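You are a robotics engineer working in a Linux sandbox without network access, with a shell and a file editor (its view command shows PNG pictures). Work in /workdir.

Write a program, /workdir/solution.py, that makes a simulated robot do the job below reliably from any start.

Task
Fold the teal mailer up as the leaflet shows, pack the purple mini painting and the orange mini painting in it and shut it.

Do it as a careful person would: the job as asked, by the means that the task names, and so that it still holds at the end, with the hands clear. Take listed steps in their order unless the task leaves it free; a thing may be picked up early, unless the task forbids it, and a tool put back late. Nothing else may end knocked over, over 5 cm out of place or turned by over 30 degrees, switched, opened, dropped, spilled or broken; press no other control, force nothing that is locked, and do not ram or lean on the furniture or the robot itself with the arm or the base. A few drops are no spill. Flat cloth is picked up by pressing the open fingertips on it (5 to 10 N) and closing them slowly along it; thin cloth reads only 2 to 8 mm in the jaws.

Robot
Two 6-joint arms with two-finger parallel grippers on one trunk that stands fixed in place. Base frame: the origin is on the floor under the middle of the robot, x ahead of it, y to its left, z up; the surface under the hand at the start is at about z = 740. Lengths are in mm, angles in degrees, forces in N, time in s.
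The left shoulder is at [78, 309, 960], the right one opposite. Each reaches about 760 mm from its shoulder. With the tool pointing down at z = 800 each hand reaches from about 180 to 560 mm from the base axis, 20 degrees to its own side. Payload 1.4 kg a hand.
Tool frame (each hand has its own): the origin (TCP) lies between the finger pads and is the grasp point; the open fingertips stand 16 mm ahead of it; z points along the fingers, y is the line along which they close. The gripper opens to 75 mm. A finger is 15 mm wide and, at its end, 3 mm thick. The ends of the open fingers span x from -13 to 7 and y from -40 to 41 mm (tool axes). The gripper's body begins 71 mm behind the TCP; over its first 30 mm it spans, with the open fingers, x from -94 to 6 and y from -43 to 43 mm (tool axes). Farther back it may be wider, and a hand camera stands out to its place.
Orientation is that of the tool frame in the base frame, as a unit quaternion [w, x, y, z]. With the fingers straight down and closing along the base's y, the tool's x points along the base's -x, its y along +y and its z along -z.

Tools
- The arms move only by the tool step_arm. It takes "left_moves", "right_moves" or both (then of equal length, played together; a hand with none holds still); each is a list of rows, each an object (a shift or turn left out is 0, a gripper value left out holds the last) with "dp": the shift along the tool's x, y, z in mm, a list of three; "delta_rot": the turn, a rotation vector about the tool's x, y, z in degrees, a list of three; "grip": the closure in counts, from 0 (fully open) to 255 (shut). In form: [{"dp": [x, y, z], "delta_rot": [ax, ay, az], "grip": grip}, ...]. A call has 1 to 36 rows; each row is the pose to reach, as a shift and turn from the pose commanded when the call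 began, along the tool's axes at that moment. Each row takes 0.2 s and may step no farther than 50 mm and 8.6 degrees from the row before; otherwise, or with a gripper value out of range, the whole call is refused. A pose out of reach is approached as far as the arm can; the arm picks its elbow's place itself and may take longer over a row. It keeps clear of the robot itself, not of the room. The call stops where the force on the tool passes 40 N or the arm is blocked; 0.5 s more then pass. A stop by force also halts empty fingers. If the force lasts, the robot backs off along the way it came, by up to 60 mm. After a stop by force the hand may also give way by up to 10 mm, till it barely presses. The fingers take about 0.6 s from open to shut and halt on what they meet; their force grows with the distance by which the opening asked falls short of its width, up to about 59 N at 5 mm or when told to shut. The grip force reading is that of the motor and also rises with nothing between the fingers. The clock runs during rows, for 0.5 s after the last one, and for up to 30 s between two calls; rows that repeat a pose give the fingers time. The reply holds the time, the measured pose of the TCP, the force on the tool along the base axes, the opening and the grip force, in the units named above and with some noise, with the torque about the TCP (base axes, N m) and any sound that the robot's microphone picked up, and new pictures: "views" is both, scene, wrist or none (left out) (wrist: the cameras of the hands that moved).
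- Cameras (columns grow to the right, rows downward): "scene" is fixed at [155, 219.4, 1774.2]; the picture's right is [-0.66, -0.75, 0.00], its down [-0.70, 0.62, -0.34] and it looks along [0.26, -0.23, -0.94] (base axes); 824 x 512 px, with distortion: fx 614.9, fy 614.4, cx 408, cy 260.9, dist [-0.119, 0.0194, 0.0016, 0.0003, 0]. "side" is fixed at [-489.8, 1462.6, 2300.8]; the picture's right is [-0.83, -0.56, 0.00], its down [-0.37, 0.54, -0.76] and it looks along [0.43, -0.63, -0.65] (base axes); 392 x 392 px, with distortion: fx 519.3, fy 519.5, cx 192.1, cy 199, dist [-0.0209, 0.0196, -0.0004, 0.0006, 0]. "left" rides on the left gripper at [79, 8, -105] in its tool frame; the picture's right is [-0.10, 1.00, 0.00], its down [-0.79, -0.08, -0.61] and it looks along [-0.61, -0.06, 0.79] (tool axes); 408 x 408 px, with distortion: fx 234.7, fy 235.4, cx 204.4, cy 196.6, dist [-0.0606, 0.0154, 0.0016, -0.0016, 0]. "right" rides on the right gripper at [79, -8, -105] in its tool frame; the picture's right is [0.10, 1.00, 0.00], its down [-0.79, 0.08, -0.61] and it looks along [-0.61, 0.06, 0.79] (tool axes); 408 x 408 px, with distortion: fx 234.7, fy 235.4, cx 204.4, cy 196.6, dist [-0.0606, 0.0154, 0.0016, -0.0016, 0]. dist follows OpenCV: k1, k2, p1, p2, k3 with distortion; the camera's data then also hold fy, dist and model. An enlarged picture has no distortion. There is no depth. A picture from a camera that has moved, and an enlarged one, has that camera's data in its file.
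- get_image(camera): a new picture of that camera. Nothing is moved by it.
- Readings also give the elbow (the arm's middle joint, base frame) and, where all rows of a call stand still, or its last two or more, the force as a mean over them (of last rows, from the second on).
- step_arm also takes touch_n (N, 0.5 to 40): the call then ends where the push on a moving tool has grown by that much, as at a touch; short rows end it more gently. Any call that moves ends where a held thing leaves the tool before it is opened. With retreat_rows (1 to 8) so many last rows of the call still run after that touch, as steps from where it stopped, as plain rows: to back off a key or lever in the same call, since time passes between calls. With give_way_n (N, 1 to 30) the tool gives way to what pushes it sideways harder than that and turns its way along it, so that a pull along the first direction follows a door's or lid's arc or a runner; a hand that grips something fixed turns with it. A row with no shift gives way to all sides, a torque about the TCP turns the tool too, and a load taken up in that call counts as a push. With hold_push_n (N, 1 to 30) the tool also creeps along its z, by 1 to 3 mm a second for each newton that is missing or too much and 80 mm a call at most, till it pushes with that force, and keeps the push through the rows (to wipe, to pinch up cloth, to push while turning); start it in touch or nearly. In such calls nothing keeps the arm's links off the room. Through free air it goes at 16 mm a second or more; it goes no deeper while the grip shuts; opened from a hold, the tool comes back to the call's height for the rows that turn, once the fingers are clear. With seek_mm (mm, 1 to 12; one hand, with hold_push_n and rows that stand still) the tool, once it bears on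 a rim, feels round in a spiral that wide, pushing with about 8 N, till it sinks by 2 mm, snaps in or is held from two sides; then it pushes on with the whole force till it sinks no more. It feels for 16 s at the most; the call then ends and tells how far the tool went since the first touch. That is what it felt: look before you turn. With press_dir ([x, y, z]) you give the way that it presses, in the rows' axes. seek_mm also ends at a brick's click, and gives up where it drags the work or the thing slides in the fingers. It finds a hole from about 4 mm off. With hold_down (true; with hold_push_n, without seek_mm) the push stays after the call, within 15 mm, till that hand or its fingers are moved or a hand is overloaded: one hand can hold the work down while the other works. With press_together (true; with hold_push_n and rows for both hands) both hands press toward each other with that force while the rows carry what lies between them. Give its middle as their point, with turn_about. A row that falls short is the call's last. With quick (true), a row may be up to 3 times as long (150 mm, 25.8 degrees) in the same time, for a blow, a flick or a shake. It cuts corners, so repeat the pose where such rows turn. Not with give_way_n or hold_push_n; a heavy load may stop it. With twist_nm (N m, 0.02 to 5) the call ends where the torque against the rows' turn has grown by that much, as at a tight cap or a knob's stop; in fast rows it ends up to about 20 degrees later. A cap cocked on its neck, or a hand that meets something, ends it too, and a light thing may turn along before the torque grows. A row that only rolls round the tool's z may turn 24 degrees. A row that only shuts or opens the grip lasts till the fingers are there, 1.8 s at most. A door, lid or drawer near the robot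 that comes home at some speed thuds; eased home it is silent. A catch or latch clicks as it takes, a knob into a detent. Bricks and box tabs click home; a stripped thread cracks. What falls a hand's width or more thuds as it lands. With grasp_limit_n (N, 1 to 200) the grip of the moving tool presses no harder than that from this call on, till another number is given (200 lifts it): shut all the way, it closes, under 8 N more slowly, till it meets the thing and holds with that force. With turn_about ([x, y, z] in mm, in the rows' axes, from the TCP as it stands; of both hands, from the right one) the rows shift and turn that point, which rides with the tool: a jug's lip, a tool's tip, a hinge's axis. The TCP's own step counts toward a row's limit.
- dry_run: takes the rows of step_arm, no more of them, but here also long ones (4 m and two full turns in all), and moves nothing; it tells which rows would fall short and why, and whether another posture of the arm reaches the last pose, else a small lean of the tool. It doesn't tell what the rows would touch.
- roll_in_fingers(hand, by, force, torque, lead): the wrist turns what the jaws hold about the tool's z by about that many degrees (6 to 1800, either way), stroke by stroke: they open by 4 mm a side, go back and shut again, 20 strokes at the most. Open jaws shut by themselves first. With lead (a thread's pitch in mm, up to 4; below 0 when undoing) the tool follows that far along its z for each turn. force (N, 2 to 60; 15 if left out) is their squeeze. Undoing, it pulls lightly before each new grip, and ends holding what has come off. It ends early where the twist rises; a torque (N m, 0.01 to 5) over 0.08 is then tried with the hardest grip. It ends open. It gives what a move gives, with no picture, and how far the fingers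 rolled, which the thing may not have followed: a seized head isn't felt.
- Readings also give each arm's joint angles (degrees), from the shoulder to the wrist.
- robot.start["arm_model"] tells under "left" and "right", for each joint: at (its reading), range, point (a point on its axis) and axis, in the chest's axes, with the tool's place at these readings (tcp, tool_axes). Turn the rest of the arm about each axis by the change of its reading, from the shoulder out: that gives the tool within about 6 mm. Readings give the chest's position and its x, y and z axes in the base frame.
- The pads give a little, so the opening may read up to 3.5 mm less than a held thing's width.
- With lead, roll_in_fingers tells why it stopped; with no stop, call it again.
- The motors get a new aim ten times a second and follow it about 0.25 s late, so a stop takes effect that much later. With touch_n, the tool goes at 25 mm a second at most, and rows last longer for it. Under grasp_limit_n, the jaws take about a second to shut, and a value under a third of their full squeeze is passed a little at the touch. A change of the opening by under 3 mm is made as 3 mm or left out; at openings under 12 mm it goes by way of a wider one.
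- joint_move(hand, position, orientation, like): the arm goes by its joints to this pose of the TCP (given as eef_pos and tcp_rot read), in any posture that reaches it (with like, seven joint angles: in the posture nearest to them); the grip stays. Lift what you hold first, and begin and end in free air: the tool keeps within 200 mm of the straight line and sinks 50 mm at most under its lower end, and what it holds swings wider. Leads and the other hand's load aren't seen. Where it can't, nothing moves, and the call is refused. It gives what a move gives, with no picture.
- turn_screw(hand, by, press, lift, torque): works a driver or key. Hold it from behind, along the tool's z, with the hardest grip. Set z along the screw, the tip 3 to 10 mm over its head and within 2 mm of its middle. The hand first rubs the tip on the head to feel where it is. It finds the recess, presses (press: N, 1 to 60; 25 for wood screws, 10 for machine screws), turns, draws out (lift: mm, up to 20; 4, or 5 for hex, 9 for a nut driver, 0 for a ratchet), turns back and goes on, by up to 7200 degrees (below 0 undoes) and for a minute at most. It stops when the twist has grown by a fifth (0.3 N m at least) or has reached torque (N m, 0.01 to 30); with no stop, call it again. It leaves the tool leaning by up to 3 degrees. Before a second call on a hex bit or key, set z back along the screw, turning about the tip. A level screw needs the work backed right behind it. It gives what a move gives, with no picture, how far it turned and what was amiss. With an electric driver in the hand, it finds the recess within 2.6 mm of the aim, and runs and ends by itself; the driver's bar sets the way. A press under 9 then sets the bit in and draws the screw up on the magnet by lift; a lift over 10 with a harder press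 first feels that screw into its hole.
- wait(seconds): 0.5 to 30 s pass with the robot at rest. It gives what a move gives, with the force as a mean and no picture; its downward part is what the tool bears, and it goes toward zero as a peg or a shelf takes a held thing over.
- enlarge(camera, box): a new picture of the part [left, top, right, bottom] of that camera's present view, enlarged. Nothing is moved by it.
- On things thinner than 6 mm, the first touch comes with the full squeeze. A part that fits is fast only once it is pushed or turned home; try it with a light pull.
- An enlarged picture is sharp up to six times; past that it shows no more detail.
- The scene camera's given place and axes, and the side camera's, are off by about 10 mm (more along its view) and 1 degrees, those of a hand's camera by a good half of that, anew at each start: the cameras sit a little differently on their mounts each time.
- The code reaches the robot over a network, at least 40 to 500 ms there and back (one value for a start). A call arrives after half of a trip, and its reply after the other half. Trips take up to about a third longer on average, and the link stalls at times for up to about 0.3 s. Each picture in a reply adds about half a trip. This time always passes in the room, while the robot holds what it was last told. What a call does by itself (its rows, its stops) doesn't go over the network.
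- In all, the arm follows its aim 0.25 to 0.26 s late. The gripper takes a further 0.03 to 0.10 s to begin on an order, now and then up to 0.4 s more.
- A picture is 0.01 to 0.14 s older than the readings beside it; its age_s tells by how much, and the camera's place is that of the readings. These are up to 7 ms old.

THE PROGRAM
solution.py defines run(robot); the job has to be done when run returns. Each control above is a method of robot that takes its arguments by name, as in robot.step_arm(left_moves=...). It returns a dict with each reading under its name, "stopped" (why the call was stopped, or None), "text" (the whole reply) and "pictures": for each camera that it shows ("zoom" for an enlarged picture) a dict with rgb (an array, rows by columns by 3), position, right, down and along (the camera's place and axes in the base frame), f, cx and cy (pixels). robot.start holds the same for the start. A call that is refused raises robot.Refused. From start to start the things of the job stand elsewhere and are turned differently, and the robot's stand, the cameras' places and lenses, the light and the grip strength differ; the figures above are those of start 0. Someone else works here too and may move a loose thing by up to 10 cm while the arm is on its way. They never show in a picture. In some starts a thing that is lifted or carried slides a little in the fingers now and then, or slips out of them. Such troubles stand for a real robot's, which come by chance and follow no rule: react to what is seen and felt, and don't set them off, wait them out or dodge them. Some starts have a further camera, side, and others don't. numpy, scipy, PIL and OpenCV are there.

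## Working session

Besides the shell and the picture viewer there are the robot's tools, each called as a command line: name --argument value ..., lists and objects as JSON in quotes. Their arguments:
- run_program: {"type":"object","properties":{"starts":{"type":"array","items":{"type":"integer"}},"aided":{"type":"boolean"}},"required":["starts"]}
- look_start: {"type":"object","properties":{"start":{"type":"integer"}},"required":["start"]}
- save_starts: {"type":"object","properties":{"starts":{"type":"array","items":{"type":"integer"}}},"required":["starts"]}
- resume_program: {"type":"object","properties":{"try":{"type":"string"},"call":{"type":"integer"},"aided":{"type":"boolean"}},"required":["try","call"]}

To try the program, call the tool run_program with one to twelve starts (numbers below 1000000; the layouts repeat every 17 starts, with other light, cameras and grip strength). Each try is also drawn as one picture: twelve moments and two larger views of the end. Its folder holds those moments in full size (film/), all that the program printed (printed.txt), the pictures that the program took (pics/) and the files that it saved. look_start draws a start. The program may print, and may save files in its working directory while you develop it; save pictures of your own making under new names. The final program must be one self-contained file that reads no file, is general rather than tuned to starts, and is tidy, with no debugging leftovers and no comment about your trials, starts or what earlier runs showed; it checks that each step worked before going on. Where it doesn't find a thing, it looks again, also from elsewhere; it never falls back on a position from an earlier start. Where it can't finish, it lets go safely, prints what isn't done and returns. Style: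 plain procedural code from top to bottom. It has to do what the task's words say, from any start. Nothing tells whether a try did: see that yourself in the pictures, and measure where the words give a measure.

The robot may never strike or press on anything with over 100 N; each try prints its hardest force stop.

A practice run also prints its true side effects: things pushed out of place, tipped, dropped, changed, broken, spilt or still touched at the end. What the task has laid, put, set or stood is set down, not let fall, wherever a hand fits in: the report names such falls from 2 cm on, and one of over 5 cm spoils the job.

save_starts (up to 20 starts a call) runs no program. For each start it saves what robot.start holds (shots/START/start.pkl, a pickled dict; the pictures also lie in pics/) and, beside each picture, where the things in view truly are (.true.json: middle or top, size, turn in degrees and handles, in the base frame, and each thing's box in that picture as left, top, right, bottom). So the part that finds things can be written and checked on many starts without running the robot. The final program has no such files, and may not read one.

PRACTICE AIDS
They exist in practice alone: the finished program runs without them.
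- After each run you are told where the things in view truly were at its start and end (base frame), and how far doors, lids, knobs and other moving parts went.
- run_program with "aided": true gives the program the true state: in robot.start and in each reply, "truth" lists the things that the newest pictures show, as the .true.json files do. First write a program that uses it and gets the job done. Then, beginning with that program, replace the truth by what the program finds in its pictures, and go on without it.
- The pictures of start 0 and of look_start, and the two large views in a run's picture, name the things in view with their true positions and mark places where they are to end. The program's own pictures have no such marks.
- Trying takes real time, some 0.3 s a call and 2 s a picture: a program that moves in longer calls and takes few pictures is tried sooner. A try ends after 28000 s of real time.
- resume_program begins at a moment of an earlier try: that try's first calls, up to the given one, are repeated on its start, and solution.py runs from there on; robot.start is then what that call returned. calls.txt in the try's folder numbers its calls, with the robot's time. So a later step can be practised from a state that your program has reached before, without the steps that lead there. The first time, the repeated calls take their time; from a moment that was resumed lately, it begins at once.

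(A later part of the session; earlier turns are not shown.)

```bash
cd /workdir/dev; cat src/10_head.py src/20_arm.py src/30_model.py
```

```text
"""Fold the teal mailer, pack the two mini paintings and shut it.

Lengths are in mm, angles in degrees, forces in N. The mailer's frame has its
origin on the table under the middle of the base panel, X to the right wall,
Y to the lid and Z up.
"""
import cv2
import numpy as np
from scipy.optimize import least_squares
from scipy.spatial.transform import Rotation

S = {}  # what is known about the arms and the things, filled in by run()
SIDE = {"left": 1, "right": -1}
OTHER = {"left": "right", "right": "left"}
TABLE = 740.0


class Trouble(Exception):
    """A step could not be done or did not have its effect."""


# ---------------------------------------------------------------- geometry

def vec(*values):
    return np.array(values, float)


UP = vec(0, 0, 1)


def unit(v):
    return np.asarray(v, float) / np.linalg.norm(v)


def sin(degrees):
    return np.sin(np.radians(degrees))


def cos(degrees):
    return np.cos(np.radians(degrees))


def wrap(degrees):
    return (degrees + 180) % 360 - 180


def rot(vector):
    """Rotation matrix of a rotation vector in degrees."""
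    return cv2.Rodrigues(np.radians(np.asarray(vector, float)))[0]


def rotvec(matrix):
    return np.degrees(Rotation.from_matrix(matrix).as_rotvec())


def tool_axes(z, y):
    """Orientation with the fingers along z that closes as nearly along y as it can."""
    z = unit(z)
    y = unit(y - z * (z @ y))
    return np.column_stack([np.cross(y, z), y, z])


def leaning(toward, degrees):
    """Direction of the fingers when the wrist leans that far toward a level direction."""
    return -UP * cos(degrees) - unit(toward) * sin(degrees)


DOWN = tool_axes(-UP, vec(0, 1, 0))

# ---------------------------------------------------------------- the arms

WRIST_TO_TCP = vec(44.05, 0, 166.25)
FLANGE = vec([0, 0, 1], [0, 1, 0], [-1, 0, 0])
TIP = vec(2, 0, 16)  # end of the shut fingers, in the tool frame
STIFFNESS = np.radians([80, 80, 80, 10, 10, 10])  # N m for each degree of lag
FRICTION = vec(.25, .85, .58, .52, .57, .38)  # lag at which a joint starts to move
FLEX = vec(.04, .04, .04, .4, .4, .4)  # degrees for each N m, unseen by the motors
PLAY = vec(.19, .05, .04, .07, .06, .06)
SHUT, OPEN = 0.0, 75.0
GRIP = 20


def arm_pose(hand, q):
    """TCP, orientation, and the joints' axes and places for six joint angles."""
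    swing = rot([0, 0, q[0]])
    base = vec(60, 300 * SIDE[hand], 960)
    upper, fore, link = (swing @ rot([0, a, 0]) for a in np.cumsum(q[1:4]))
    shoulder = base + swing @ vec(20, 0, 0)
    elbow = shoulder + upper @ vec(0, 0, 264)
    pitch = elbow + fore @ vec(245, 0, 60)
    wrist = pitch + link @ vec(74.05, 0, 0)
    yawed = link @ rot([0, 0, q[4]])
    axes = yawed @ rot([q[5], 0, 0]) @ FLANGE
    joints = vec(UP, swing[:, 1], swing[:, 1], swing[:, 1], link[:, 2], yawed[:, 0])
    return wrist + axes @ WRIST_TO_TCP, axes, joints, vec(base, shoulder, elbow, pitch, wrist, wrist)


def arm_joints(hand, tcp, axes):
    """Joint angles for a pose, and how many degrees they stay within their ranges."""
    wrist = tcp - axes @ WRIST_TO_TCP - vec(60, 300 * SIDE[hand], 960)
    swing = np.arctan2(wrist[1], wrist[0])
    m = rot([0, 0, -np.degrees(swing)]) @ axes @ FLANGE.T
    pitch = np.arctan2(-m[2, 0], m[0, 0])
    r = np.hypot(*wrist[:2]) - 20 - 74.05 * np.cos(pitch)
    z = wrist[2] + 74.05 * np.sin(pitch)
    upper, fore = 264.0, np.hypot(245, 60)
    spare = upper + fore - np.hypot(r, z)
    d = min(np.hypot(r, z), upper + fore - .01)
    shoulder = np.arctan2(r, z) - np.arccos((upper ** 2 + d * d - fore ** 2) / (2 * upper * d))
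    elbow = np.pi - np.arccos((upper ** 2 + fore ** 2 - d * d) / (2 * upper * fore)) - np.arctan2(245, 60)
    q = np.degrees([swing, shoulder, elbow, pitch - shoulder - elbow,
                    np.arcsin(np.clip(m[1, 0], -1, 1)), np.arctan2(-m[1, 2], m[1, 1])])
    return q, min(88 - abs(q[3]), 88 - abs(q[4]), 118 - abs(q[5]), 85 - q[2], q[2] + 70, spare - 2)


def weight_torque(hand, q):
    _, axes, joints, at = arm_pose(hand, q)
    masses = [(1.4, (at[1] + at[2]) / 2, 2), (1.0, (at[2] + at[3]) / 2, 3), (.45, (at[3] + at[4]) / 2, 4),
              (.4, at[4] + axes @ vec(0, 0, 25), 5), (.7, at[4] + axes @ vec(2, 0, 85), 6)]
    torque = np.zeros(6)
    for kg, centre, carried_by in masses:
        lever = (centre - at[:carried_by]) / 1000
        torque[:carried_by] += (joints[:carried_by] * np.cross(lever, -9.81 * kg * UP)).sum(1)
    return torque


def lever_arms(hand, q, tip):
    """Joint torques (rows) for unit forces (columns) at a point of the tool."""
    tcp, axes, joints, at = arm_pose(hand, q)
    return np.cross(joints, tcp + axes @ tip - at) / 1000


def give(hand, q, lead, load):
    """How far the links stand from the motors' readings, apart from the zero offsets."""
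    return FLEX * (weight_torque(hand, q) - load) - PLAY * lead / FRICTION


def read_pose(hand):
    reply = S["reply"]
    w, x, y, z = reply[hand + "_tcp_rot"]
    return vec(*reply[hand + "_eef_pos"]), Rotation.from_quat([x, y, z, w]).as_matrix()


def read_joints(hand):
    """The links' angles as well as they are known, without the zero offsets."""
    arm = S[hand]
    q = arm_joints(hand, *read_pose(hand))[0]
    return q + give(hand, q, arm["lead"], lever_arms(hand, q, arm["tip"]) @ arm["push"])


def true_pose(hand):
    return arm_pose(hand, read_joints(hand) + S[hand]["zero"])[:2]


def true_tip(hand):
    tcp, axes = true_pose(hand)
    return tcp + axes @ S[hand]["tip"]


def opening(hand):
    return S["reply"][hand + "_opening"]


def take_over(hand):
    """Start planning afresh from where the arm stands."""
    arm = S[hand]
    arm.update(command=read_pose(hand), lead=np.zeros(6), trim=np.zeros(6), push=np.zeros(3))
    arm["pose"] = true_pose(hand)


def way(point, axes, width=None, push=(0, 0, 0), tip=TIP):
    """A waypoint: where a point of the tool is to be, and the force that it is to exert."""
    return dict(point=vec(*point), axes=axes, width=width, push=vec(*push), tip=tip)


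def raised(waypoint, height):
    return dict(waypoint, point=waypoint["point"] + height * UP)


def clear_of_robot(waypoint):
    """Whether the hand's wrist and camera stay in front of the beam that carries the arms."""
    tcp = waypoint["point"] - waypoint["axes"] @ waypoint["tip"]
    return min((tcp + waypoint["axes"] @ vec(*part))[0] - radius
               for part, radius in (((-44, 0, -166), 45), ((85, 0, -118), 20))) > 135


def margin(hand, waypoint):
    tcp = waypoint["point"] - waypoint["axes"] @ waypoint["tip"]
    q, spare = arm_joints(hand, tcp, waypoint["axes"])
    return spare - np.abs(S[hand]["zero"][3:]).max() if spare < 10 else spare


def motor_aim(hand, tcp, axes, push, tip):
    """Joint command that gets the tool to a true pose against friction, flex and a load."""
    arm = S[hand]
    q = arm_joints(hand, tcp, axes)[0]
    arm["lead"] = np.clip(arm["lead"] + 6 * (q - arm_joints(hand, *arm["pose"])[0]), -FRICTION, FRICTION)
    arm.update(pose=(tcp, axes), push=push, tip=tip)
    load = lever_arms(hand, q, tip) @ push
    return q - arm["zero"] - give(hand, q, arm["lead"], load) + arm["lead"] + arm["trim"] + load / STIFFNESS


def send(rows, **options):
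    """Play lists of (joint command, opening), one for each hand that moves."""
    for first in range(0, len(next(iter(rows.values()))), 36):
        moves = {}
        for hand, own in rows.items():
            start, start_axes = S[hand]["command"]
            moves[hand + "_moves"] = []
            for q, width in own[first:first + 36]:
                tcp, axes = S[hand]["command"] = arm_pose(hand, q)[:2]
                row = dict(dp=(start_axes.T @ (tcp - start)).tolist(), delta_rot=rotvec(start_axes.T @ axes).tolist())
                if width is not None:
                    row["grip"] = int(np.clip(round(255 * (1 - width / OPEN)), 0, 255))
                moves[hand + "_moves"].append(row)
        reply = S["reply"] = S["robot"].step_arm(**moves, **options)
        if "click" in reply["text"]:
            S["clicks"] += 1
        if reply["stopped"] or "out of reach" in reply["text"]:
            for hand in rows:
                take_over(hand)
            raise Trouble("a move was cut short: %s" % (reply["stopped"] or "out of reach"))


def move(paths, step=22, turn=5, dwell=0, **options):
    """Take each hand in paths along straight lines through its waypoints, all in step."""
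    for hand, path in paths.items():
        if min(arm_joints(hand, w["point"] - w["axes"] @ w["tip"], w["axes"])[1] for w in path) < 0:
            raise Trouble("the %s arm can't reach a waypoint" % hand)
    rows = {hand: [] for hand in paths}
    for index in range(max(map(len, paths.values()))):
        legs, count = {}, 1
        for hand, path in paths.items():
            goal = path[min(index, len(path) - 1)]
            tcp, axes = S[hand]["pose"]
            point, push = tcp + axes @ goal["tip"], S[hand]["push"]
            shift, twist, more = goal["point"] - point, rotvec(axes.T @ goal["axes"]), goal["push"] - push
            legs[hand] = point, axes, push, shift, twist, more, goal
            count = max(count, np.linalg.norm(shift) / step, np.linalg.norm(twist) / turn, np.linalg.norm(more) / 1.5)
        for part in np.linspace(0, 1, int(np.ceil(count)) + 1)[1:]:
            for hand, (point, axes, push, shift, twist, more, goal) in legs.items():
                now = axes @ rot(twist * part)
                q = motor_aim(hand, point + shift * part - now @ goal["tip"], now, push + more * part, goal["tip"])
                rows[hand].append((q, goal["width"]))
    send({hand: own + own[-1:] * dwell for hand, own in rows.items()}, **options)


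def settle(*hands):
    """Nudge free hands the rest of the way that joint friction kept them from."""
    for _ in range(3):
        rows = {}
        for hand in hands:
            arm = S[hand]
            tcp, axes = arm["pose"]
            if np.linalg.norm(true_tip(hand) - tcp - axes @ arm["tip"]) < .9:
                continue
            error = arm_joints(hand, tcp, axes)[0] - read_joints(hand) - arm["zero"]
            lag = error + arm["lead"] + arm["trim"]
            sign = np.sign(error)
            lead = np.where(abs(error) > .07, sign * np.maximum(sign * lag, .75 * FRICTION), lag - error)
            arm["lead"] = np.clip(lead, -FRICTION, FRICTION)
            arm["trim"] = np.clip(lead - arm["lead"], -FRICTION, FRICTION)
            rows[hand] = [(motor_aim(hand, tcp, axes, arm["push"], arm["tip"]), None)]
        if not rows:
            return
        send(rows)


def here(hand, shift=(0, 0, 0), width=None, push=(0, 0, 0)):
    """The hand's present waypoint, shifted."""
    tcp, axes = S[hand]["pose"]
    tip = S[hand]["tip"]
    return way(tcp + axes @ tip + shift, axes, width, push, tip)


def swing_path(hand, goal, floor):
    """Waypoints to goal by way of the joints, so that no joint passes its end, kept above floor."""
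    start = arm_joints(hand, *S[hand]["pose"])[0]
    end = arm_joints(hand, goal["point"] - goal["axes"] @ goal["tip"], goal["axes"])[0]
    first = S[hand]["pose"][0] + S[hand]["pose"][1] @ goal["tip"]
    path = []
    for part in np.linspace(0, 1, 2 + int(np.abs(end - start).max() / 12))[1:]:
        tcp, axes = arm_pose(hand, start + (end - start) * part)[:2]
        point = tcp + axes @ goal["tip"]
        point[2] = max(point[2], min(floor, first[2] + (goal["point"][2] - first[2]) * part))
        path.append(dict(goal, point=point, axes=axes))
    return path


def travel(goals):
    """Swing hands through free air to their goals."""
    paths = {hand: swing_path(hand, goal, TABLE + 200) for hand, goal in goals.items()}
    move(paths, step=36, turn=6.5, grasp_limit_n=200)


def park(*hands):
    travel({hand: way((290, 260 * SIDE[hand], 960), rot(-25 * SIDE[hand] * UP) @ rot([0, -5, 0]) @ DOWN, OPEN) for hand in hands})


# ---------------------------------------------------------------- the mailer's shape

def mirrored(half):
    """Outline from its right half."""
    return half + [(-x, y) for x, y in half[::-1] if x]


def make_panels():
    """For each panel: its parent, a point of its crease, the way it extends, and its flat outline."""
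    panels = {
        "base": (None, (0, 0), (0, 0), mirrored([(88.2, -56.5), (88.2, 56.5)])),
        "front": ("base", (0, -56.5), (0, -1), mirrored(
            [(0, -108.5), (5.5, -109.9), (9.5, -113.9), (10.9, -119.3), (85.8, -119.3), (85.8, -56.5)])),
        "back": ("base", (0, 56.5), (0, 1), mirrored([(85.8, 56.5), (85.8, 119.4)])),
        "lid": ("back", (0, 119.4), (0, 1), mirrored([(77.8, 119.4), (77.8, 228.6)])),
        "flap": ("lid", (0, 228.6), (0, 1), mirrored(
            [(72.5, 228.6), (72.5, 262), (70.8, 270.6), (66, 278), (58.9, 282.7), (50.2, 284.3)])),
    }
    ear = [(85, 59.8), (133.6, 59.8), (137.6, 63.8), (137.6, 101.4), (112.3, 115.4), (85, 117.2)]
    for hand in SIDE:
        s = -SIDE[hand]
        sided = {
            "front ear": ("front", 85, [(x, -y) for x, y in ear]),
            "back ear": ("back", 85, ear),
            "outer": ("base", 88.2, [(88.2, -57.9), (151.7, -57.9), (151.7, 57.9), (88.2, 57.9)]),
            "top": (hand + " outer", 151.2, [(151.7, -53.7), (158, -53.7), (158, 53.7), (151.7, 53.7)]),
            "inner": (hand + " top", 158, [(158, -53.7), (219.4, -50.8), (219.4, -40), (222.5, -38.3), (222.5, -20.3),
                                           (219.4, -18.5), (219.4, 18.5), (222.5, 20.3), (222.5, 38.3), (219.4, 40),
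                                           (219.4, 50.8), (158, 53.7)]),
            "wing": ("lid", 77.3, [(77.8, 122.1), (85.9, 123.3), (95, 126.9), (104.1, 133.5), (113, 142.1),
                                   (122, 153.7), (130.9, 167.4), (130.9, 202.5), (77.8, 221.2)]),
        }
        for name, (parent, crease, outline) in sided.items():
            panels[hand + " " + name] = (parent, (s * crease, 0), (s, 0), [(s * x, y) for x, y in outline])
    return panels


PANELS = make_panels()
HALF = 1.5  # half the card's thickness


def edge_samples(outline):
    """Points along an outline in the card's middle plane, and their outward normals."""
    corners = vec(*outline)
    following = np.roll(corners, -1, 0)
    sense = np.sign((corners[:, 0] * following[:, 1] - corners[:, 1] * following[:, 0]).sum())
    points, normals = [], []
    for a, b in zip(corners, following):
        length = np.linalg.norm(b - a)
        for along in np.linspace(2, length - 2, int(length / 4)) if length > 6 else []:
            points.append([*(a + (b - a) * along / length), HALF])
            normals.append(sense * vec(b[1] - a[1], a[0] - b[0], 0) / length)
    return vec(*points), vec(*normals)


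EDGES = {name: edge_samples(panel[3]) for name, panel in PANELS.items()}


def panel_frames(place, folds):
    """Rotation and shift that take each panel from the flat blank to where it stands."""
    frames = {}
    for name, (parent, crease, outward, _) in PANELS.items():
        if parent is None:
            frames[name] = rot([0, 0, place[2]]), vec(place[0], place[1], TABLE)
            continue
        turn = rot(np.cross(vec(*outward, 0), UP) * folds.get(name, 0))
        pivot = vec(*crease, HALF)
        axes, shift = frames[parent]
        frames[name] = axes @ turn, shift + axes @ (pivot - turn @ pivot)
    return frames


def at(x, y, z):
    """A point of the mailer's frame in the base frame."""
    return vec(S["place"][0], S["place"][1], TABLE) + along(x, y, z)


def along(x, y, z):
    """A direction of the mailer's frame in the base frame."""
    return rot([0, 0, S["place"][2]]) @ vec(x, y, z)
```

```bash
cd /workdir/dev; cat src/40_vision.py
```

```text
# ---------------------------------------------------------------- seeing

def camera_of(picture):
    u, _, v = np.linalg.svd(np.column_stack([picture["right"], picture["down"], picture["along"]]))
    return dict(position=vec(*picture["position"]), axes=u @ v, rgb=picture["rgb"].astype(np.float32),
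                focal=vec(picture["f"], picture.get("fy", picture["f"])), centre=vec(picture["cx"], picture["cy"]),
                dist=picture.get("dist", [0] * 5))


def shifted(camera, change):
    """The camera turned about and shifted along its own axes."""
    return dict(camera, axes=camera["axes"] @ rot(change[:3]), position=camera["position"] + camera["axes"] @ change[3:])


def mounted(camera, hand, zero, mount):
    """A hand's camera where it truly is, given the joints' zero offsets and the mount's error."""
    tcp, axes = arm_pose(hand, camera["joints"] + zero)[:2]
    position, turn = camera["in_tool"]
    return shifted(dict(camera, position=tcp + axes @ position, axes=axes @ turn), mount)


def photo(name):
    """A new picture with the best known place of its camera."""
    camera = camera_of(S["robot"].get_image(camera=name)["pictures"][name])
    if name == "scene":
        return shifted(camera, S["scene error"])
    tcp, axes = read_pose(name)
    camera.update(joints=read_joints(name), in_tool=(axes.T @ (camera["position"] - tcp), axes.T @ camera["axes"]))
    return mounted(camera, name, S[name]["zero"], S[name]["mount"])


def project(camera, points):
    """Pixels of points; those behind or far beside the camera land well outside the picture."""
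    local = (points - camera["position"]) @ camera["axes"]
    depth = np.maximum(local[..., 2], 5)
    x, y = local[..., 0] / depth, local[..., 1] / depth
    k1, k2, p1, p2 = camera["dist"][:4]
    r2 = np.minimum(x * x + y * y, 2)
    scale, xy = 1 + k1 * r2 + k2 * r2 * r2, np.clip(x * y, -1, 1)
    bent = np.stack([x * scale + 2 * p1 * xy + p2 * (r2 + 2 * np.minimum(x * x, 2)),
                     y * scale + 2 * p2 * xy + p1 * (r2 + 2 * np.minimum(y * y, 2))], -1)
    return camera["centre"] + camera["focal"] * bent


def sample(image, pixels):
    pixels = pixels.astype(np.float32)
    return cv2.remap(image, pixels[..., 0], pixels[..., 1], cv2.INTER_LINEAR)


def tealness(rgb):
    return (rgb[..., 1] - rgb[..., 0]) / (rgb[..., 1] + rgb[..., 0] + 20)


def table_grid(centre, reach, cell, height=0):
    """Points of a level plane as a picture whose rows go along x and whose columns go along y."""
    steps = np.arange(-reach, reach + 1, cell)
    x, y = np.meshgrid(centre[0] + steps, centre[1] + steps, indexing="ij")
    return np.stack([x, y, np.full(x.shape, TABLE + height)], -1)


def silhouette(camera, frames):
    mask = np.zeros(camera["rgb"].shape[:2], np.uint8)
    for name, (axes, shift) in frames.items():
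        corners = vec(*PANELS[name][3])
        steps = np.linspace(corners, np.roll(corners, -1, 0), 4, endpoint=False, axis=1).reshape(-1, 2)
        for z in (0, 2 * HALF):
            pixels = project(camera, np.c_[steps, np.full(len(steps), z)] @ axes.T + shift)
            cv2.fillPoly(mask, [np.round(pixels * 8).astype(np.int32)], 255, shift=3)
    return mask


def search_mailer(camera, place, folds, reach, turns):
    """The place within reach of a guess, and among the given turns, where the mailer's shape fits best."""
    cell, size = 5, 300
    rgb = sample(camera["rgb"], project(camera, table_grid(place, size + reach, cell, 3)))
    seen = np.where(tealness(rgb) > .12, 1, np.where(rgb[..., 0] > 80, -1, 0)).astype(np.float32)
    above = dict(camera, rgb=np.zeros((400, 400)), axes=DOWN, focal=vec(1, 1) * .5 * (camera["position"][2] - TABLE),
                 centre=vec(200, 200) + .5 * (place[:2] - camera["position"][:2]) * (1, -1), dist=[0] * 5)
    pixels = project(above, table_grid(place, size, cell, 3))
    best = -np.inf, place
    for turn in turns:
        shape = sample(silhouette(above, panel_frames(place + (0, 0, turn), folds)), pixels) / np.float32(255)
        score = cv2.matchTemplate(seen, 1.5 * shape - .5 * cv2.dilate(shape, np.ones((9, 9))), cv2.TM_CCORR)
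        i, j = np.unravel_index(score.argmax(), score.shape)
        best = max(best, (score[i, j] / shape.sum(), place + (i * cell - reach, j * cell - reach, turn)),
                   key=lambda pair: pair[0])
    return best


def match_outline(camera, place, folds, reach):
    """Find the mailer's rim against its background within reach pixels of where the model has it."""
    frames = panel_frames(place, folds)
    mask = silhouette(camera, frames)
    offsets = np.arange(-reach - 6, reach + 6.1, .5)
    matches, expected = {}, 0
    for name, (axes, shift) in frames.items():
        points, normals = EDGES[name]

        def pixels_of(flat):
            return project(camera, flat @ axes.T + shift)

        middle = pixels_of(points)
        across = (pixels_of(points + np.cross(UP, normals)) - middle)[:, ::-1] * (1, -1)
        across /= np.linalg.norm(across, axis=1)[:, None] + 1e-9
        across *= np.sign(((pixels_of(points + normals) - middle) * across).sum(1))[:, None]
        points = points + np.sign(((pixels_of(points + UP) - middle) * across).sum(1))[:, None] * HALF * UP
        pixels = pixels_of(points)
        rim = (sample(mask, (pixels + 2 * across)[None])[0] < 60) & (sample(mask, (pixels - 2 * across)[None])[0] > 200)
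        if not rim.any():
            continue
        points, pixels, across = points[rim], pixels[rim], across[rim]
        rgb = sample(camera["rgb"], pixels[:, None] + across[:, None] * offsets[None, :, None])
        teal, red = tealness(rgb), rgb[..., 0]
        plausible = (np.maximum(teal[:, :-24], teal[:, 6:-18]) > .12) & (teal[:, 18:-6] < .02) & (red[:, 18:-6] > 70)
        rise = red[:, 14:-10] - red[:, 10:-14]
        peak = np.clip(np.where(plausible, rise, 0).argmax(1), 1, rise.shape[1] - 2)
        row = np.arange(len(peak))
        before, top, after = (rise[row, peak + k] for k in (-1, 0, 1))
        found = offsets[12 + peak] + np.clip(.25 * (before - after) / np.minimum(before - 2 * top + after, -1e-3), -.3, .3)
        good = plausible[row, peak] & (top > 15)
        expected += len(points)
        if good.any():
            matches[name] = points[good], (pixels + across * found[:, None])[good], across[good]
    return matches, expected


def misfit(camera, place, folds, matches):
    """Distance in pixels of each matched rim point from the model."""
    frames = panel_frames(place, folds)
    points = np.vstack([m[0] @ frames[name][0].T + frames[name][1] for name, m in matches.items()])
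    found, across = (np.vstack([m[k] for m in matches.values()]) for k in (1, 2))
    return ((project(camera, points) - found) * across).sum(1)


def fit_outline(model, values, weights, reaches=(24, 14, 8, 4, 3)):
    """Adjust values till model(values) = (camera, place, folds) fits the picture.

    Returns the values, the matches, and the number and share of rim points that agree.
    """
    prior = vec(*values)
    for reach in reaches:
        matches, expected = match_outline(*model(values), reach)
        if sum(len(m[0]) for m in matches.values()) < 15:
            return prior, {}, 0, 0
        values = least_squares(lambda v: np.r_[misfit(*model(v), matches), (v - prior) * weights], values,
                               loss="cauchy", f_scale=reach / 5, x_scale=1.0, max_nfev=12).x
    agree = (abs(misfit(*model(values), matches)) < 1).sum()
    return values, matches, agree, agree / expected


def fit_camera(camera, place):
    """Where a camera stands, judged by the flat blank at a given place."""
    rough = search_mailer(camera, place, {}, 60, range(-12, 13, 4))[1]
    turn = rot([0, 0, place[2] - rough[2]])
    camera = dict(camera, axes=turn @ camera["axes"],
                  position=turn @ (camera["position"] - vec(*rough[:2], 0)) + vec(*place[:2], 0))
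    change, matches, agree, share = fit_outline(lambda v: (shifted(camera, v), place, {}), np.zeros(6), .02)
    return shifted(camera, change), matches, agree, share


def calibration_views(hand, count):
    """Safe poses, as unlike as can be, from which the hand's camera sees the blank."""
    random = np.random.default_rng(0)
    views = []
    for _ in range(2500):
        point = vec(random.uniform(300, 480), SIDE[hand] * random.uniform(-60, 260), TABLE + random.uniform(70, 150))
        side = random.uniform(0, 360)
        axes = rot(vec(cos(side), sin(side), 0) * random.uniform(0, 50)) @ rot(UP * random.uniform(-90, 90)) @ DOWN
        lens, sight, wrist = point + axes @ vec(77, 0, -121), axes @ vec(-.61, 0, .79), point + axes @ vec(-46, 0, -182)
        if sight[2] > -.55 or lens[2] < TABLE + 140 or min(lens[0], wrist[0] - 40) < 220 or wrist[1] < -300:
            continue
        q, spare = arm_joints(hand, point - axes @ TIP, axes)
        off = np.linalg.norm(lens + sight * (TABLE - lens[2]) / sight[2] - at(0, 40, 0))
        if spare > 12:
            views.append((off, q, way(point, axes, OPEN)))
    views = sorted(views, key=lambda view: view[0])
    views = views[:max(3 * count, sum(view[0] < 110 for view in views))]
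    chosen = views[:1]
    while len(chosen) < count:
        chosen.append(max(views, key=lambda view: min(np.linalg.norm((view[1] - c[1]) * (2, 1, 1, 1, 1.5, .7)) for c in chosen)))
    return [view[2] for view in sorted(chosen, key=lambda view: view[1][5])]


def calibrate():
    """Find the joints' zero offsets and the cameras' mounts from pictures of the flat blank.

    Returns the pictures, or none if they don't agree, as when the blank was moved meanwhile.
    """
    shots = []
    for hand in SIDE:
        for view in calibration_views(hand, 9):
            travel({hand: view})
            camera = photo(hand)
            _, matches, agree, share = fit_camera(camera, S["place"])
            if agree > 100 and share > .45:
                shots.append((hand, camera, matches))
        park(hand)
    if min(sum(shot[0] == hand for shot in shots) for hand in SIDE) < 5:
        return []

    def errors(v):
        own = {"left": v[:12], "right": v[12:24]}
        return np.concatenate([misfit(mounted(camera, hand, own[hand][:6], own[hand][6:]), S["place"] + v[24:], {}, matches)
                               for hand, camera, matches in shots])

    weights = np.r_[np.tile([10, 10, 10, 2, 2, 2, 10, 10, 10, 1, 1, 1], 2), 0, 0, 0]
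    v = least_squares(lambda v: np.r_[errors(v), v * weights], np.zeros(27), loss="soft_l1", f_scale=3, max_nfev=20).x
    if np.percentile(abs(errors(v)), 90) > 1.5:
        return []
    S["left"].update(zero=v[:6], mount=v[6:12])
    S["right"].update(zero=v[12:18], mount=v[18:24])
    S["place"] = S["place"] + v[24:]
    for hand in SIDE:
        S[hand]["pose"] = true_pose(hand)
    return [mounted(camera, hand, S[hand]["zero"], S[hand]["mount"]) for hand, camera, _ in shots]


def overviews():
    """Pictures from all three cameras, with the hands parked."""
    park("left", "right")
    return [photo(name) for name in ("left", "right", "scene")]


def find_blank():
    """Find the flat blank anywhere on the table."""
    for _ in range(3):
        found = [(*search_mailer(camera, vec(380, 100, 0), {}, 300, range(-180, 180, 6)), camera) for camera in overviews()]
        score, S["place"], _ = max(found, key=lambda entry: entry[0])
        if score > .5:
            return
        travel({hand: way((330, 160 * SIDE[hand], 960), DOWN, OPEN) for hand in SIDE})
    raise Trouble("the flat mailer was not found")


def measure_table(cameras):
    """The table's near edge, its right edge, and how far ahead it is free."""
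    cell = 5
    grid = table_grid((450, -50), 600, cell)
    xs, ys = grid[:, 0, 0], grid[0, :, 1]
    blank = np.zeros(grid.shape[:2], np.uint8)
    for name, (axes, shift) in panel_frames(S["place"], {}).items():
        corners = np.pad(vec(*PANELS[name][3]), ((0, 0), (0, 1))) @ axes.T + shift
        cv2.fillPoly(blank, [np.int32((corners[:, 1::-1] - (ys[0], xs[0])) / cell)], 1)
    beside = cv2.dilate(blank, np.ones((13, 13))) > cv2.dilate(blank, np.ones((7, 7)))
    free = blank > 0
    for camera in cameras:
        rgb = sample(camera["rgb"], project(camera, grid))
        tint = np.log((rgb[..., ::2] + 5) / (rgb[..., 1:2] + 5))
        lit = (rgb[..., 0] > 80) & (tint[..., 1] < -.1) & (tint[..., 0] > -.05)
        if (lit & beside).sum() > 50:
            free |= lit & (np.linalg.norm(tint - np.median(tint[lit & beside], 0), axis=-1) < .09)
    free = cv2.morphologyEx(free.astype(np.uint8), cv2.MORPH_CLOSE, np.ones((5, 5)))
    free = cv2.morphologyEx(free, cv2.MORPH_OPEN, np.ones((5, 5))) > 0
    middle = free[:, (ys > -130) & (ys < 190)]
    near = xs[np.argmax(middle.mean(1) > .3)]
    far = xs[np.argmax(((middle.mean(1) < .75) & (xs > 560)) | (xs > 850))]
    right = ys[np.argmax(free[(xs > near + 60) & (xs < 560)].mean(0) > .25)]
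    S["table"] = dict(near=near, far=far, right=right)


def fit_mailer(camera, loose):
    """Fit the mailer's place and the loose folds to a picture; True if that explains it."""
    def model(v):
        return camera, v[:3], dict(S["folds"], **dict(zip(loose, v[3:])))

    start = np.r_[S["place"], [S["folds"].get(name, 0) for name in loose]]
    values, _, agree, share = fit_outline(model, start, np.r_[.1, .1, .2, np.full(len(loose), .05)])
    if agree < 40 or share < .3:
        return False
    _, S["place"], S["folds"] = model(values)
    return True


def locate(hand, loose=()):
    """Bring the mailer's place up to date from a hand's camera, looking from elsewhere if need be."""
    camera = photo(hand)
    if fit_mailer(camera, loose):
        return
    last = S["place"]
    for camera in [camera, photo("scene")]:
        S["place"] = search_mailer(camera, last, S["folds"], 120, range(-40, 41, 5))[1]
        if fit_mailer(camera, loose):
            return
    S["place"] = last
    raise Trouble("the mailer was not found")


# ---------------------------------------------------------------- the paintings

PAINTING = vec(102, 51, 18)
CORNERS = vec(*[(x, y, z) for x in (-.5, .5) for y in (-.5, .5) for z in (0, 1)]) * PAINTING


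def paint_mask(rgb, colour):
    red, green, blue = np.moveaxis(cv2.GaussianBlur(rgb, (0, 0), .7) + 8, -1, 0)
    if colour == "purple":
        return (blue > 1.13 * green) & (red > .98 * green) & (blue - green > 9)
    return (red > 1.36 * green) & (red > 1.7 * blue) & (red > 70)


def see_painting(camera, colour, height=0):
    """Place (x, y, turn) of a painting that lies at a height, and its misfit in mm; None if not in view."""
    mask = paint_mask(camera["rgb"], colour).astype(np.uint8)
    grid = table_grid((400, -60), 480, 3, height + PAINTING[2] / 2)
    pixels = project(camera, grid)
    flat = cv2.morphologyEx(sample(mask, pixels), cv2.MORPH_CLOSE, np.ones((7, 7)))
    flat[grid[..., 0] < S["table"]["near"] - 60] = 0
    count, labels, stats, _ = cv2.connectedComponentsWithStats(flat)
    if count < 2 or stats[1:, 4].max() < 200:
        return None
    blob = labels == 1 + stats[1:, 4].argmax()
    (x, y), (first, second), turn = cv2.minAreaRect(grid[blob][:, :2].astype(np.float32))
    region = np.zeros_like(mask)
    cv2.fillConvexPoly(region, cv2.convexHull(np.int32(pixels[cv2.dilate(blob.astype(np.uint8), np.ones((5, 5))) > 0])), 1)
    ways = np.array([(cos(a), sin(a)) for a in range(0, 360, 10)]).T
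    extent = (np.argwhere(mask & region)[:, ::-1] @ ways).max(0)
    scale = np.linalg.norm(camera["position"] - (x, y, TABLE)) / camera["focal"][0]

    def errors(v):
        corners = CORNERS @ rot([0, 0, v[2]]).T + (v[0], v[1], TABLE + height)
        return ((project(camera, corners) @ ways).max(0) - extent) * scale

    fit = least_squares(errors, [x, y, turn if first > second else turn + 90], loss="soft_l1", f_scale=1.5)
    return fit.x, np.sqrt(np.mean(errors(fit.x) ** 2))
```

```bash
cd /workdir/dev; cat src/50_handle.py src/60_fold.py src/90_main.py; cat hook.py mk.py x3.py sub.py
```

```text
def find_painting(colour):
    """Look for a painting from more and more places till it is seen whole."""
    stands = [None, (340, -200, 0), (420, -120, 0), (300, -280, -20), (330, -60, 20), (440, -260, 0)]
    partly = []
    for stand in stands:
        if stand:
            travel({"right": way((*stand[:2], 930), rot(stand[2] * UP) @ rot([0, -4, 0]) @ DOWN, OPEN)})
        for name in ("right", "scene"):
            seen = see_painting(photo(name), colour)
            if seen and seen[1] < 5:
                return seen[0]
            partly += [seen] if seen else []
    if not partly:
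        raise Trouble("the %s painting was not found" % colour)
    return min(partly, key=lambda seen: seen[1])[0]


def painting_grasp(place, level=False):
    """The least slanted waypoint that takes a painting across its width, or None."""
    slants = [(0, 0)] if level else sorted(((a, b) for a in range(-15, 16, 5) for b in range(-35, 36, 5)),
                                           key=lambda slant: 3 * abs(slant[0]) + abs(slant[1]))
    for slant in slants:
        options = [way((place[0], place[1], TABLE + 5), rot(UP * (place[2] + flip)) @ DOWN @ rot([*slant, 0]), 68)
                   for flip in (0, 180)]
        options = [w for w in options if clear_of_robot(w)]
        if options:
            best = max(options, key=lambda w: margin("right", w))
            if min(margin("right", raised(best, z)) for z in (0, 70)) > 4:
                return best
    return None


def take_painting(colour, level=False):
    """Grip a painting where it lies. Returns its place and the grasp."""
    for _ in range(4):
        place = find_painting(colour)
        grasp = painting_grasp(place, level) or painting_grasp(place)
        if grasp is None:
            raise Trouble("the %s painting is out of reach" % colour)
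        travel({"right": raised(grasp, 70)})
        seen = see_painting(photo("right"), colour)
        if not seen or seen[1] > 4 or np.linalg.norm(seen[0][:2] - place[:2]) > 25:
            park("right")
            continue
        place = seen[0]
        grasp = painting_grasp(place, level) or painting_grasp(place) or grasp
        travel({"right": raised(grasp, 40)})
        move({"right": [raised(grasp, 24)]})
        settle("right")
        move({"right": [grasp]}, step=8)
        move({"right": [dict(grasp, width=SHUT)]}, dwell=4, grasp_limit_n=GRIP)
        if holds_painting():
            return place, grasp
        move({"right": [dict(grasp, width=OPEN), raised(grasp, 70)]}, grasp_limit_n=200)
        park("right")
    raise Trouble("the %s painting could not be gripped" % colour)


def holds_painting():
    return abs(opening("right") - PAINTING[1] + 1) < 5


def set_aside(colour):
    """Lay a painting by the table's right edge, clear of the folding and where it can be gripped upright."""
    aside = max(-335, S["table"]["right"] + 80)
    for _ in range(4):
        place = find_painting(colour)
        inmost = (CORNERS @ rot([0, 0, place[2]]).T)[:, 1].max() + place[1]
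        if inmost < aside + 40 and painting_grasp(place, level=True):
            S[colour] = place
            return
        other = find_painting("orange" if colour == "purple" else "purple")
        place, grasp = take_painting(colour)
        spots = [vec(x, aside) for x in range(int(max(280, S["table"]["near"] + 70)), 521, 10)]
        spot = max(spots, key=lambda s: min(np.linalg.norm(s - other[:2]), 135) - .01 * abs(s[0] - 520 * (colour == "orange")))
        goals = [dict(grasp, point=vec(*spot, TABLE + 5), axes=rot(UP * (flip - place[2])) @ grasp["axes"], width=SHUT)
                 for flip in (0, 180)]
        goal = max(goals, key=lambda w: margin("right", w))
        move({"right": [here("right", 24 * UP)]})
        move({"right": swing_path("right", raised(goal, 24), TABLE + 200)}, step=20, turn=5)
        if holds_painting():
            move({"right": [dict(goal, push=-1.5 * UP)]}, step=6)
        move({"right": [here("right", width=70)]}, dwell=2, grasp_limit_n=200)
        move({"right": [here("right", 70 * UP)]})
        park("right")
    raise Trouble("the %s painting could not be set aside" % colour)


# ---------------------------------------------------------------- sliding the blank

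# Pairs of inside corners of the blank's outline that two fingertips can steer it by.
CORNER_PAIRS = [((-97, 122), (97, 122)), ((-144, -64), (144, 64)), ((-144, 64), (144, -64)),
                ((-97, 122), (144, -64)), ((97, 122), (-144, -64))]


def on_blank(place, x, y):
    return vec(place[0], place[1], TABLE) + rot([0, 0, place[2]]) @ vec(x, y, 0)


def slide_path(start, goal, count=12):
    """Places from start to goal that keep the blank short of the table's far limit."""
    outline = np.vstack([panel[3] for panel in PANELS.values()])
    first, last = on_blank(start, 0, 55), on_blank(goal, 0, 55)
    path = []
    for part in np.linspace(0, 1, count + 1):
        turn = start[2] + wrap(goal[2] - start[2]) * part
        x, y, _ = first + (last - first) * part - rot([0, 0, turn]) @ vec(0, 55, 0)
        farthest = x + (outline @ vec(cos(turn), -sin(turn))).max()
        path.append(vec(x - max(0, farthest - S["table"]["far"] + 10) * (0 < part < 1), y, turn))
    return path


def fingertip_track(hand, corner, path):
    """Waypoints of a shut hand that stays in a corner of the blank for as much of a path as it can."""
    best = []
    for lean in (15, 25, 35, 45):
        track = []
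        for place in path:
            point = on_blank(place, *corner)
            inward = unit((vec(60, 420 * SIDE[hand], 0) - point) * (1, 1, 0))
            w = way(point, tool_axes(leaning(inward, lean), np.cross(UP, -inward)), SHUT)
            if min(margin(hand, w), margin(hand, raised(w, 40))) < 4 or point[0] < S["table"]["near"] + 12 or not clear_of_robot(w):
                break
            track.append(w)
        best = max(best, track, key=len)
    return best


def slide_blank(goal, pairs):
    """Steer the blank to a place with a fingertip of each hand in a corner of its outline."""
    for _ in range(6):
        if (abs(wrap(S["place"] - goal)) < (9, 18, 3)).all() and np.linalg.norm(S["place"][:2] - goal[:2]) < 30:
            return
        path = slide_path(S["place"], goal)
        options = []
        for pair in pairs:
            for corners in (pair, pair[::-1]):
                tracks = {hand: fingertip_track(hand, corner, path) for hand, corner in zip(SIDE, corners)}
                apart = [(a["point"] - b["point"])[1] > 40 for a, b in zip(*tracks.values())]
                options.append(((apart + [False]).index(False), tracks))
        count, tracks = max(options, key=lambda option: option[0])
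        if count < 2:
            raise Trouble("no corners of the blank can be reached")
        before = S["place"]
        travel({hand: raised(tracks[hand][0], 50) for hand in SIDE})
        locate("right")
        if np.linalg.norm(S["place"] - before) > 4:
            continue
        move({hand: [raised(tracks[hand][0], 10)] for hand in SIDE})
        settle(*SIDE)
        move({hand: [dict(tracks[hand][0], push=-3 * UP)] for hand in SIDE}, step=4)
        move({hand: [dict(b, push=-3 * UP + 1.5 * unit(b["point"] - a["point"])) for a, b in zip(track, track[1:count])]
              for hand, track in tracks.items()}, step=10)
        move({hand: [here(hand, push=-UP), here(hand, 60 * UP)] for hand in SIDE}, step=12)
        S["place"] = path[count - 1]
        locate("right")
    raise Trouble("the blank could not be slid into place")


# ---------------------------------------------------------------- folding
#
# Every move below is written for the right hand on the mailer's right side;
# for the left hand it is mirrored.

def sided(hand, x, y, z):
    """A direction of the mailer's frame, mirrored for the left hand."""
    return along(-SIDE[hand] * x, y, z)


def pose(hand, point, bearing, lean, roll, width=SHUT, push=(0, 0, 0), tip=TIP):
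    """A waypoint whose wrist leans toward a bearing (0 is outward, 90 toward the lid).

    At roll 0 the hand's camera is on the upper side, at -90 on the side of lesser bearings.
    """
    toward = sided(hand, cos(bearing), sin(bearing), 0)
    axes = tool_axes(leaning(toward, lean), np.cross(UP, toward)) @ rot(-SIDE[hand] * roll * UP)
    return way(at(0, 0, 0) + sided(hand, *point), axes, width, sided(hand, *push), tip)


def wait(seconds):
    S["reply"] = S["robot"].wait(seconds=seconds)


def backed(waypoint, distance):
    """The waypoint drawn back along the fingers, without its push."""
    return dict(waypoint, point=waypoint["point"] - distance * waypoint["axes"][:, 2], push=np.zeros(3))


def go_home(hand):
    """Rise, and swing to where the hand's camera sees the whole mailer from the side."""
    move({hand: [here(hand, max(0, TABLE + 110 - here(hand)["point"][2]) * UP)]}, step=30)
    travel({hand: pose(hand, (175, -45, 165), -15, 15, 180 - 25)})


def pinch_up(hand, crease, edge, outward, angle, sense, tilt, gap=4.0, hold=4):
    """Start a fold on a flat panel and leave it standing off the table.

    One fingertip goes on the table at the panel's edge, the other into the groove of its crease;
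    the hand then rolls about the groove. sense is 1 if the tool's y is to point outward.
    """
    width = np.linalg.norm(vec(*edge) - vec(*crease))
    span = min(OPEN, width + 12)
    sense *= -SIDE[hand]

    def grip(turn, jaws, press, height=0.0):
        line = unit(sided(hand, *(vec(*edge) - vec(*crease)), 0))
        hinge = np.cross(sided(hand, *outward, 0), UP)
        axes = tool_axes(-UP, sense * line) @ rot([0, -tilt, 0])
        middle = at(0, 0, HALF + height) + sided(hand, *crease, 0) + line * (width + gap - span / 2)
        return way(middle, rot(hinge * turn) @ axes, jaws, -press * UP, vec(2 + np.clip(tilt / 4, -4, 4), 0, 16))

    travel({hand: grip(-6, span, 0, 55)})
    locate(hand)
    move({hand: [grip(-6, span, 0, 10)]})
    settle(hand)
    move({hand: [grip(-6, span, 8.5)]}, step=3)
    move({hand: [grip(-6 + 8 * part, span + (width - 4.5 - span) * part, 12) for part in np.linspace(.2, 1, 5)]}, turn=.9)
    tip = S[hand]["tip"] - (0, sense * (opening(hand) / 2 + HALF), 0)
    groove = S[hand]["pose"][0] + S[hand]["pose"][1] @ tip

    def rolled(turn, jaws=None, press=12):
        return dict(grip(turn, jaws, press), point=groove, tip=tip)

    move({hand: [rolled(3, width - 9)]}, grasp_limit_n=8)
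    caught = opening(hand) > width - 7
    turns = [turn for turn in range(6, angle + 1, 2) if margin(hand, rolled(turn)) > 2]
    if caught:
        move({hand: [rolled(turn) for turn in turns]}, turn=2)
        wait(hold)
        caught = opening(hand) > width - 7
        move({hand: [rolled(.45 * turns[-1])]}, turn=3)
    DBG('pinch', hand)
    move({hand: [here(hand, width=width + 6, push=-12 * UP), here(hand, push=-UP)]}, grasp_limit_n=200)
    move({hand: [backed(here(hand), 45)]}, step=10)
    return .4 * turns[-1] if caught else 0


def first_fit(hand, options):
    """The first waypoint that the arm reaches with ease, else the one that it reaches best."""
    def ease(waypoint):
        return min(margin(hand, waypoint), margin(hand, raised(waypoint, 30)), 5 if clear_of_robot(waypoint) else -20)

    return max(options, key=ease)


def hold_down(hand, waypoint, force):
    """Pin the card to the table with the shut fingers."""
    travel({hand: raised(waypoint, 45)})
    move({hand: [raised(waypoint, 10)]})
    settle(hand)
    move({hand: [dict(waypoint, push=-force * UP)]}, step=3)


def let_up(hand):
    move({hand: [here(hand, push=-UP), here(hand, 8 * UP)]}, step=4)
    move({hand: [here(hand, 37 * UP)]})


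def behind(crease, outward, angle, radius, slide, force):
    """Point behind a panel that stands at an angle about a level crease, and a push on the panel there."""
    outward = vec(*outward, 0)
    up_panel = outward * cos(angle) + UP * sin(angle)
    normal = outward * sin(angle) - UP * cos(angle)
    point = vec(*crease, HALF) + radius * up_panel + 5 * normal + slide * abs(np.cross(outward, UP))
    return point, -force * normal


def raise_back_wall():
    rest = pinch_up("right", (80, 56.5), (95, 116.5), (0, 1), 52, -1, 20, gap=2.5, hold=6)
    S["folds"]["back"] = rest
    go_home("right")
    locate("right", ["back"])
    DBG('back')


def push_back_wall():
    hold_down("left", first_fit("left", [pose("left", (x, -33, 3), bearing, 52, roll) for bearing in (-30, -22, -15, -8)
                                         for x in (45, 25) for roll in (90, 105, 120)]), 18)

    def pusher(angle):
        point, push = behind((0, 56.5), (0, 1), angle, 52, 68, np.interp(angle, (30, 60, 140), (1, 2.5, 4.5)))
        return pose("right", point, np.interp(angle, (30, 70), (5, 18)), np.interp(angle, (100, 140), (56, 45)), -90, push=push)

    entry = pose("right", (150, 128, 7), 5, 56, -90)
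    travel({"right": raised(entry, 80)})
    move({"right": [entry]})
    settle("right")
    DBG('entry', 'right')
    move({"right": [pose("right", (105, 126, 7), 5, 56, -90), pose("right", (70, 120, 12), 5, 56, -90, push=(-2, 0, 1))]}, step=6)
    DBG('in', 'right')
    for part in ((35, 60), (70, 100), (110, 130), (136, 146)):
        move({"right": [pusher(angle) for angle in range(part[0], part[1] + 1, 5)]}, step=6)
        DBG('arc', 'right')
    wait(8)
    DBG('held')
    move({"right": [dict(pusher(angle), push=np.zeros(3)) for angle in range(135, 69, -5)]}, step=8)
    move({"right": [here("right", along(90, 0, 20))]})
    let_up("left")
    S["folds"]["back"] = 82
    DBG('rest')


# ---------------------------------------------------------------- the job

def begin(robot):
    S.update({"robot": robot, "reply": robot.start, "clicks": 0, "folds": {}, "scene error": np.zeros(6)})
    for hand in SIDE:
        S[hand] = dict(zero=np.zeros(6), mount=np.zeros(6), tip=TIP)
        take_over(hand)


def survey():
    """Find the blank, calibrate the arms and cameras on it, and measure the table."""
    for _ in range(3):
        find_blank()
        cameras = calibrate()
        if cameras:
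            break
    else:
        raise Trouble("the arms could not be calibrated")
    left, right, scene = overviews()
    fitted, _, agree, _ = fit_camera(scene, S["place"])
    if agree > 60:
        S["scene error"] = np.r_[rotvec(scene["axes"].T @ fitted["axes"]), (fitted["position"] - scene["position"]) @ scene["axes"]]
    measure_table(cameras + [left, right, shifted(scene, S["scene error"])])


def work_place():
    """Where the blank is folded: front wall to the robot, all of it on the table and clear of the far things."""
    table = S["table"]
    x = max(min(350, table["far"] - 295), table["near"] + 132)
    return vec(x, max(-335, table["right"] + 80) + 355, -90)

# ======== DEV HOOK
import pickle as _pk, os as _os, threading as _th, time as _time
np.set_printoptions(precision=1, suppress=True, linewidth=200)
TRUTH = {}
def _note(r):
    for t in (r.get('truth') or []): TRUTH[t['name'].replace('teal mailer ', '')] = dict(t, seen=r.get('clock'))
class Spy:
    def __init__(s, r): s.r = r; s.start = r.start; s.Refused = r.Refused; s.n = 0; _note(r.start)
    def __getattr__(s, k):
        def f(**a):
            r = getattr(s.r, k)(**a); s.n += 1; _note(r)
            for l in r['text'].split('\n'):
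                if k in ('step_arm','wait') and not l.startswith(('left_', 'right_', 'chest', 'clock', 'truth')) and 'joints allow' not in l and 'stops so far' not in l and l.strip(): print('  >>', l[:160])
            return r
        return f
def loc(p): return rot([0, 0, -S['place'][2]]) @ (p - at(0, 0, 0))
def truth(tag=''):
    ab = lambda n: ''.join(w[0] for w in n.split()).upper() + ('p' if n.endswith('top') else '')
    m = TRUTH.get('teal mailer')
    if m: print(f"  T{S['reply']['clock']:.0f} {tag} box", m['centre'], m['yaw'], m.get('tilt'), ' '.join(f"{ab(n)}={t['now']:.0f}" for n, t in sorted(TRUTH.items()) if abs(t.get('now', 0)) > .6))
def peek(tag='', w=100, p=None):
    c = shifted(S['cam0'], S['scene error']); u, v = project(c, at(0, 20, 40) if p is None else p); H, W = S['cam0']['rgb'].shape[:2]; wx = w * W / H
    S['robot'].enlarge(camera='scene', box=[int(max(0, u - wx)), int(max(0, v - w)), int(min(W, u + wx)), int(min(H, v + w))]); truth(tag)
def rep(*hs):
    print(f"   t{S['reply']['clock']:.0f}", *[f"{h[0]} {loc(true_tip(h))} e{loc(true_tip(h)) - loc(here(h)['point'])} o{opening(h):.1f}/{S['reply'][h+'_grip_force']:.1f}" for h in hs])
_CK = {}
def ck(name):
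    _CK[name] = (S['robot'].n + S.get('n0', 0), _pk.dumps({k: ({a: b for a, b in v.items() if a not in ('pictures', 'arm_model', 'truth')} if k == 'reply' else v) for k, v in S.items() if k != 'robot'}))
    _pk.dump(_CK, open('ck.pkl', 'wb')); print('== ck', name, _CK[name][0], 't%.0f' % S['reply']['clock'])
def _bark(): print('WATCHDOG', flush=True); _os._exit(1)
_t = _th.Timer(WD_SECONDS, _bark); _t.daemon = True; _t.start()
def dev_start(robot):
    robot = Spy(robot)
    if RESUME:
        n, blob = RESUME; S.update(_pk.loads(blob)); S['robot'] = robot; S['n0'] = n
    else:
        begin(robot); c = camera_of(robot.start['pictures']['scene']); c['rgb'] = np.zeros(c['rgb'].shape[:2] + (0,)); S['cam0'] = c
    return robot
def DBG(tag, *hs):
    if hs: rep(*hs)
    peek(tag)
def tipzoom(h, tip, w=34, tag=''):
    s = SIDE[h]; d = vec(*tip) - vec(79, 8 * s, -105)
    rt = vec(-.1 * s, 1, 0); dn = vec(-.79, -.08 * s, -.61); al = vec(-.61, -.06 * s, .79)
    u = 204 + 235 * d @ rt / (d @ al); v = 197 + 235 * d @ dn / (d @ al)
    S['robot'].enlarge(camera=h, box=[int(max(0,u - w)), int(max(0,v - w)), int(min(408,u + w)), int(min(408,v + w))]); rep(h)
    if tag: truth(tag)
def dry(h, p, R):
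    p0, R0 = S[h]['command']
    return S['robot'].dry_run(**{h + '_moves': [dict(dp=(R0.T @ (p - p0)).tolist(), delta_rot=rotvec(R0.T @ R).tolist())]})['text']
"""mk.py exp.py [run:checkpoint]"""
import sys,glob,pickle,os
os.chdir('/workdir/dev')
src=''.join(open(f).read() for f in sorted(glob.glob('src/*.py')))
if len(sys.argv)>1:
    res='None'
    if len(sys.argv)>2:
        n,name=sys.argv[2].split(':');d=glob.glob('/workdir/runs/%s*'%n.zfill(3))[0];c=pickle.load(open(d+'/ck.pkl','rb'))[name];res=repr(c);print('resume',os.path.basename(d),'call',c[0])
    src+='\nRESUME='+res+'\n'+open('hook.py').read().replace('WD_SECONDS',os.environ.get('WD','2400'))+open(sys.argv[1]).read()
compile(src,'solution.py','exec');open('../solution.py','w').write(src)
def run(robot):
    dev_start(robot)
    go_home('right')
    global move
    m0=move
    def move(p,**k):
        m0(p,**k)
        if 'right' in p and true_tip('right')[2]<TABLE+14: tipzoom('right',(2,0,16),90)
    pinch_up("right", (80, 56.5), (95, 116.5), (0, 1), 52, -1, 20, gap=2.5, hold=6)
    move=m0
    park('left','right')
    rng=np.random.default_rng(0);L=[]
    travel({'left':way((330,150,800),DOWN,0)})
    while len(L)<250:
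        p=vec(rng.uniform(170,330),rng.uniform(0,200),rng.uniform(700,800));a=rng.uniform(0,360)
        R=rot(vec(cos(a),sin(a),0)*rng.uniform(0,75))@rot(UP*rng.uniform(-110,110))@DOWN
        q,m=arm_joints('left',p,R)
        if m<3 or not 70<min((p+R@vec(*x))[0]-r for x,r in(((-44,0,-166),45),((85,0,-118),20)))<190: continue
        t=dry('left',p,R);L.append((p,R,t))
        if len(L)<4: print(t)
    _pk.dump(L,open('dry.pkl','wb'))
def sub(f,a,b,n=1):
    f='/workdir/dev/src/'+{'h':'10_head','a':'20_arm','m':'30_model','v':'40_vision','p':'50_handle','f':'60_fold','l':'70_lid','j':'90_main'}.get(f,f)+'.py'
    s=open(f).read();assert a in s,a;open(f,'w').write(s.replace(a,b) if n==0 else s.replace(a,b,n))
def between(f,a,b,new):
    f='/workdir/dev/src/'+{'h':'10_head','a':'20_arm','m':'30_model','v':'40_vision','p':'50_handle','f':'60_fold','l':'70_lid','j':'90_main'}.get(f,f)+'.py'
    s=open(f).read();i=s.index(a);j=s.index(b,i+1) if b else len(s);open(f,'w').write(s[:i]+new+s[j:])
```

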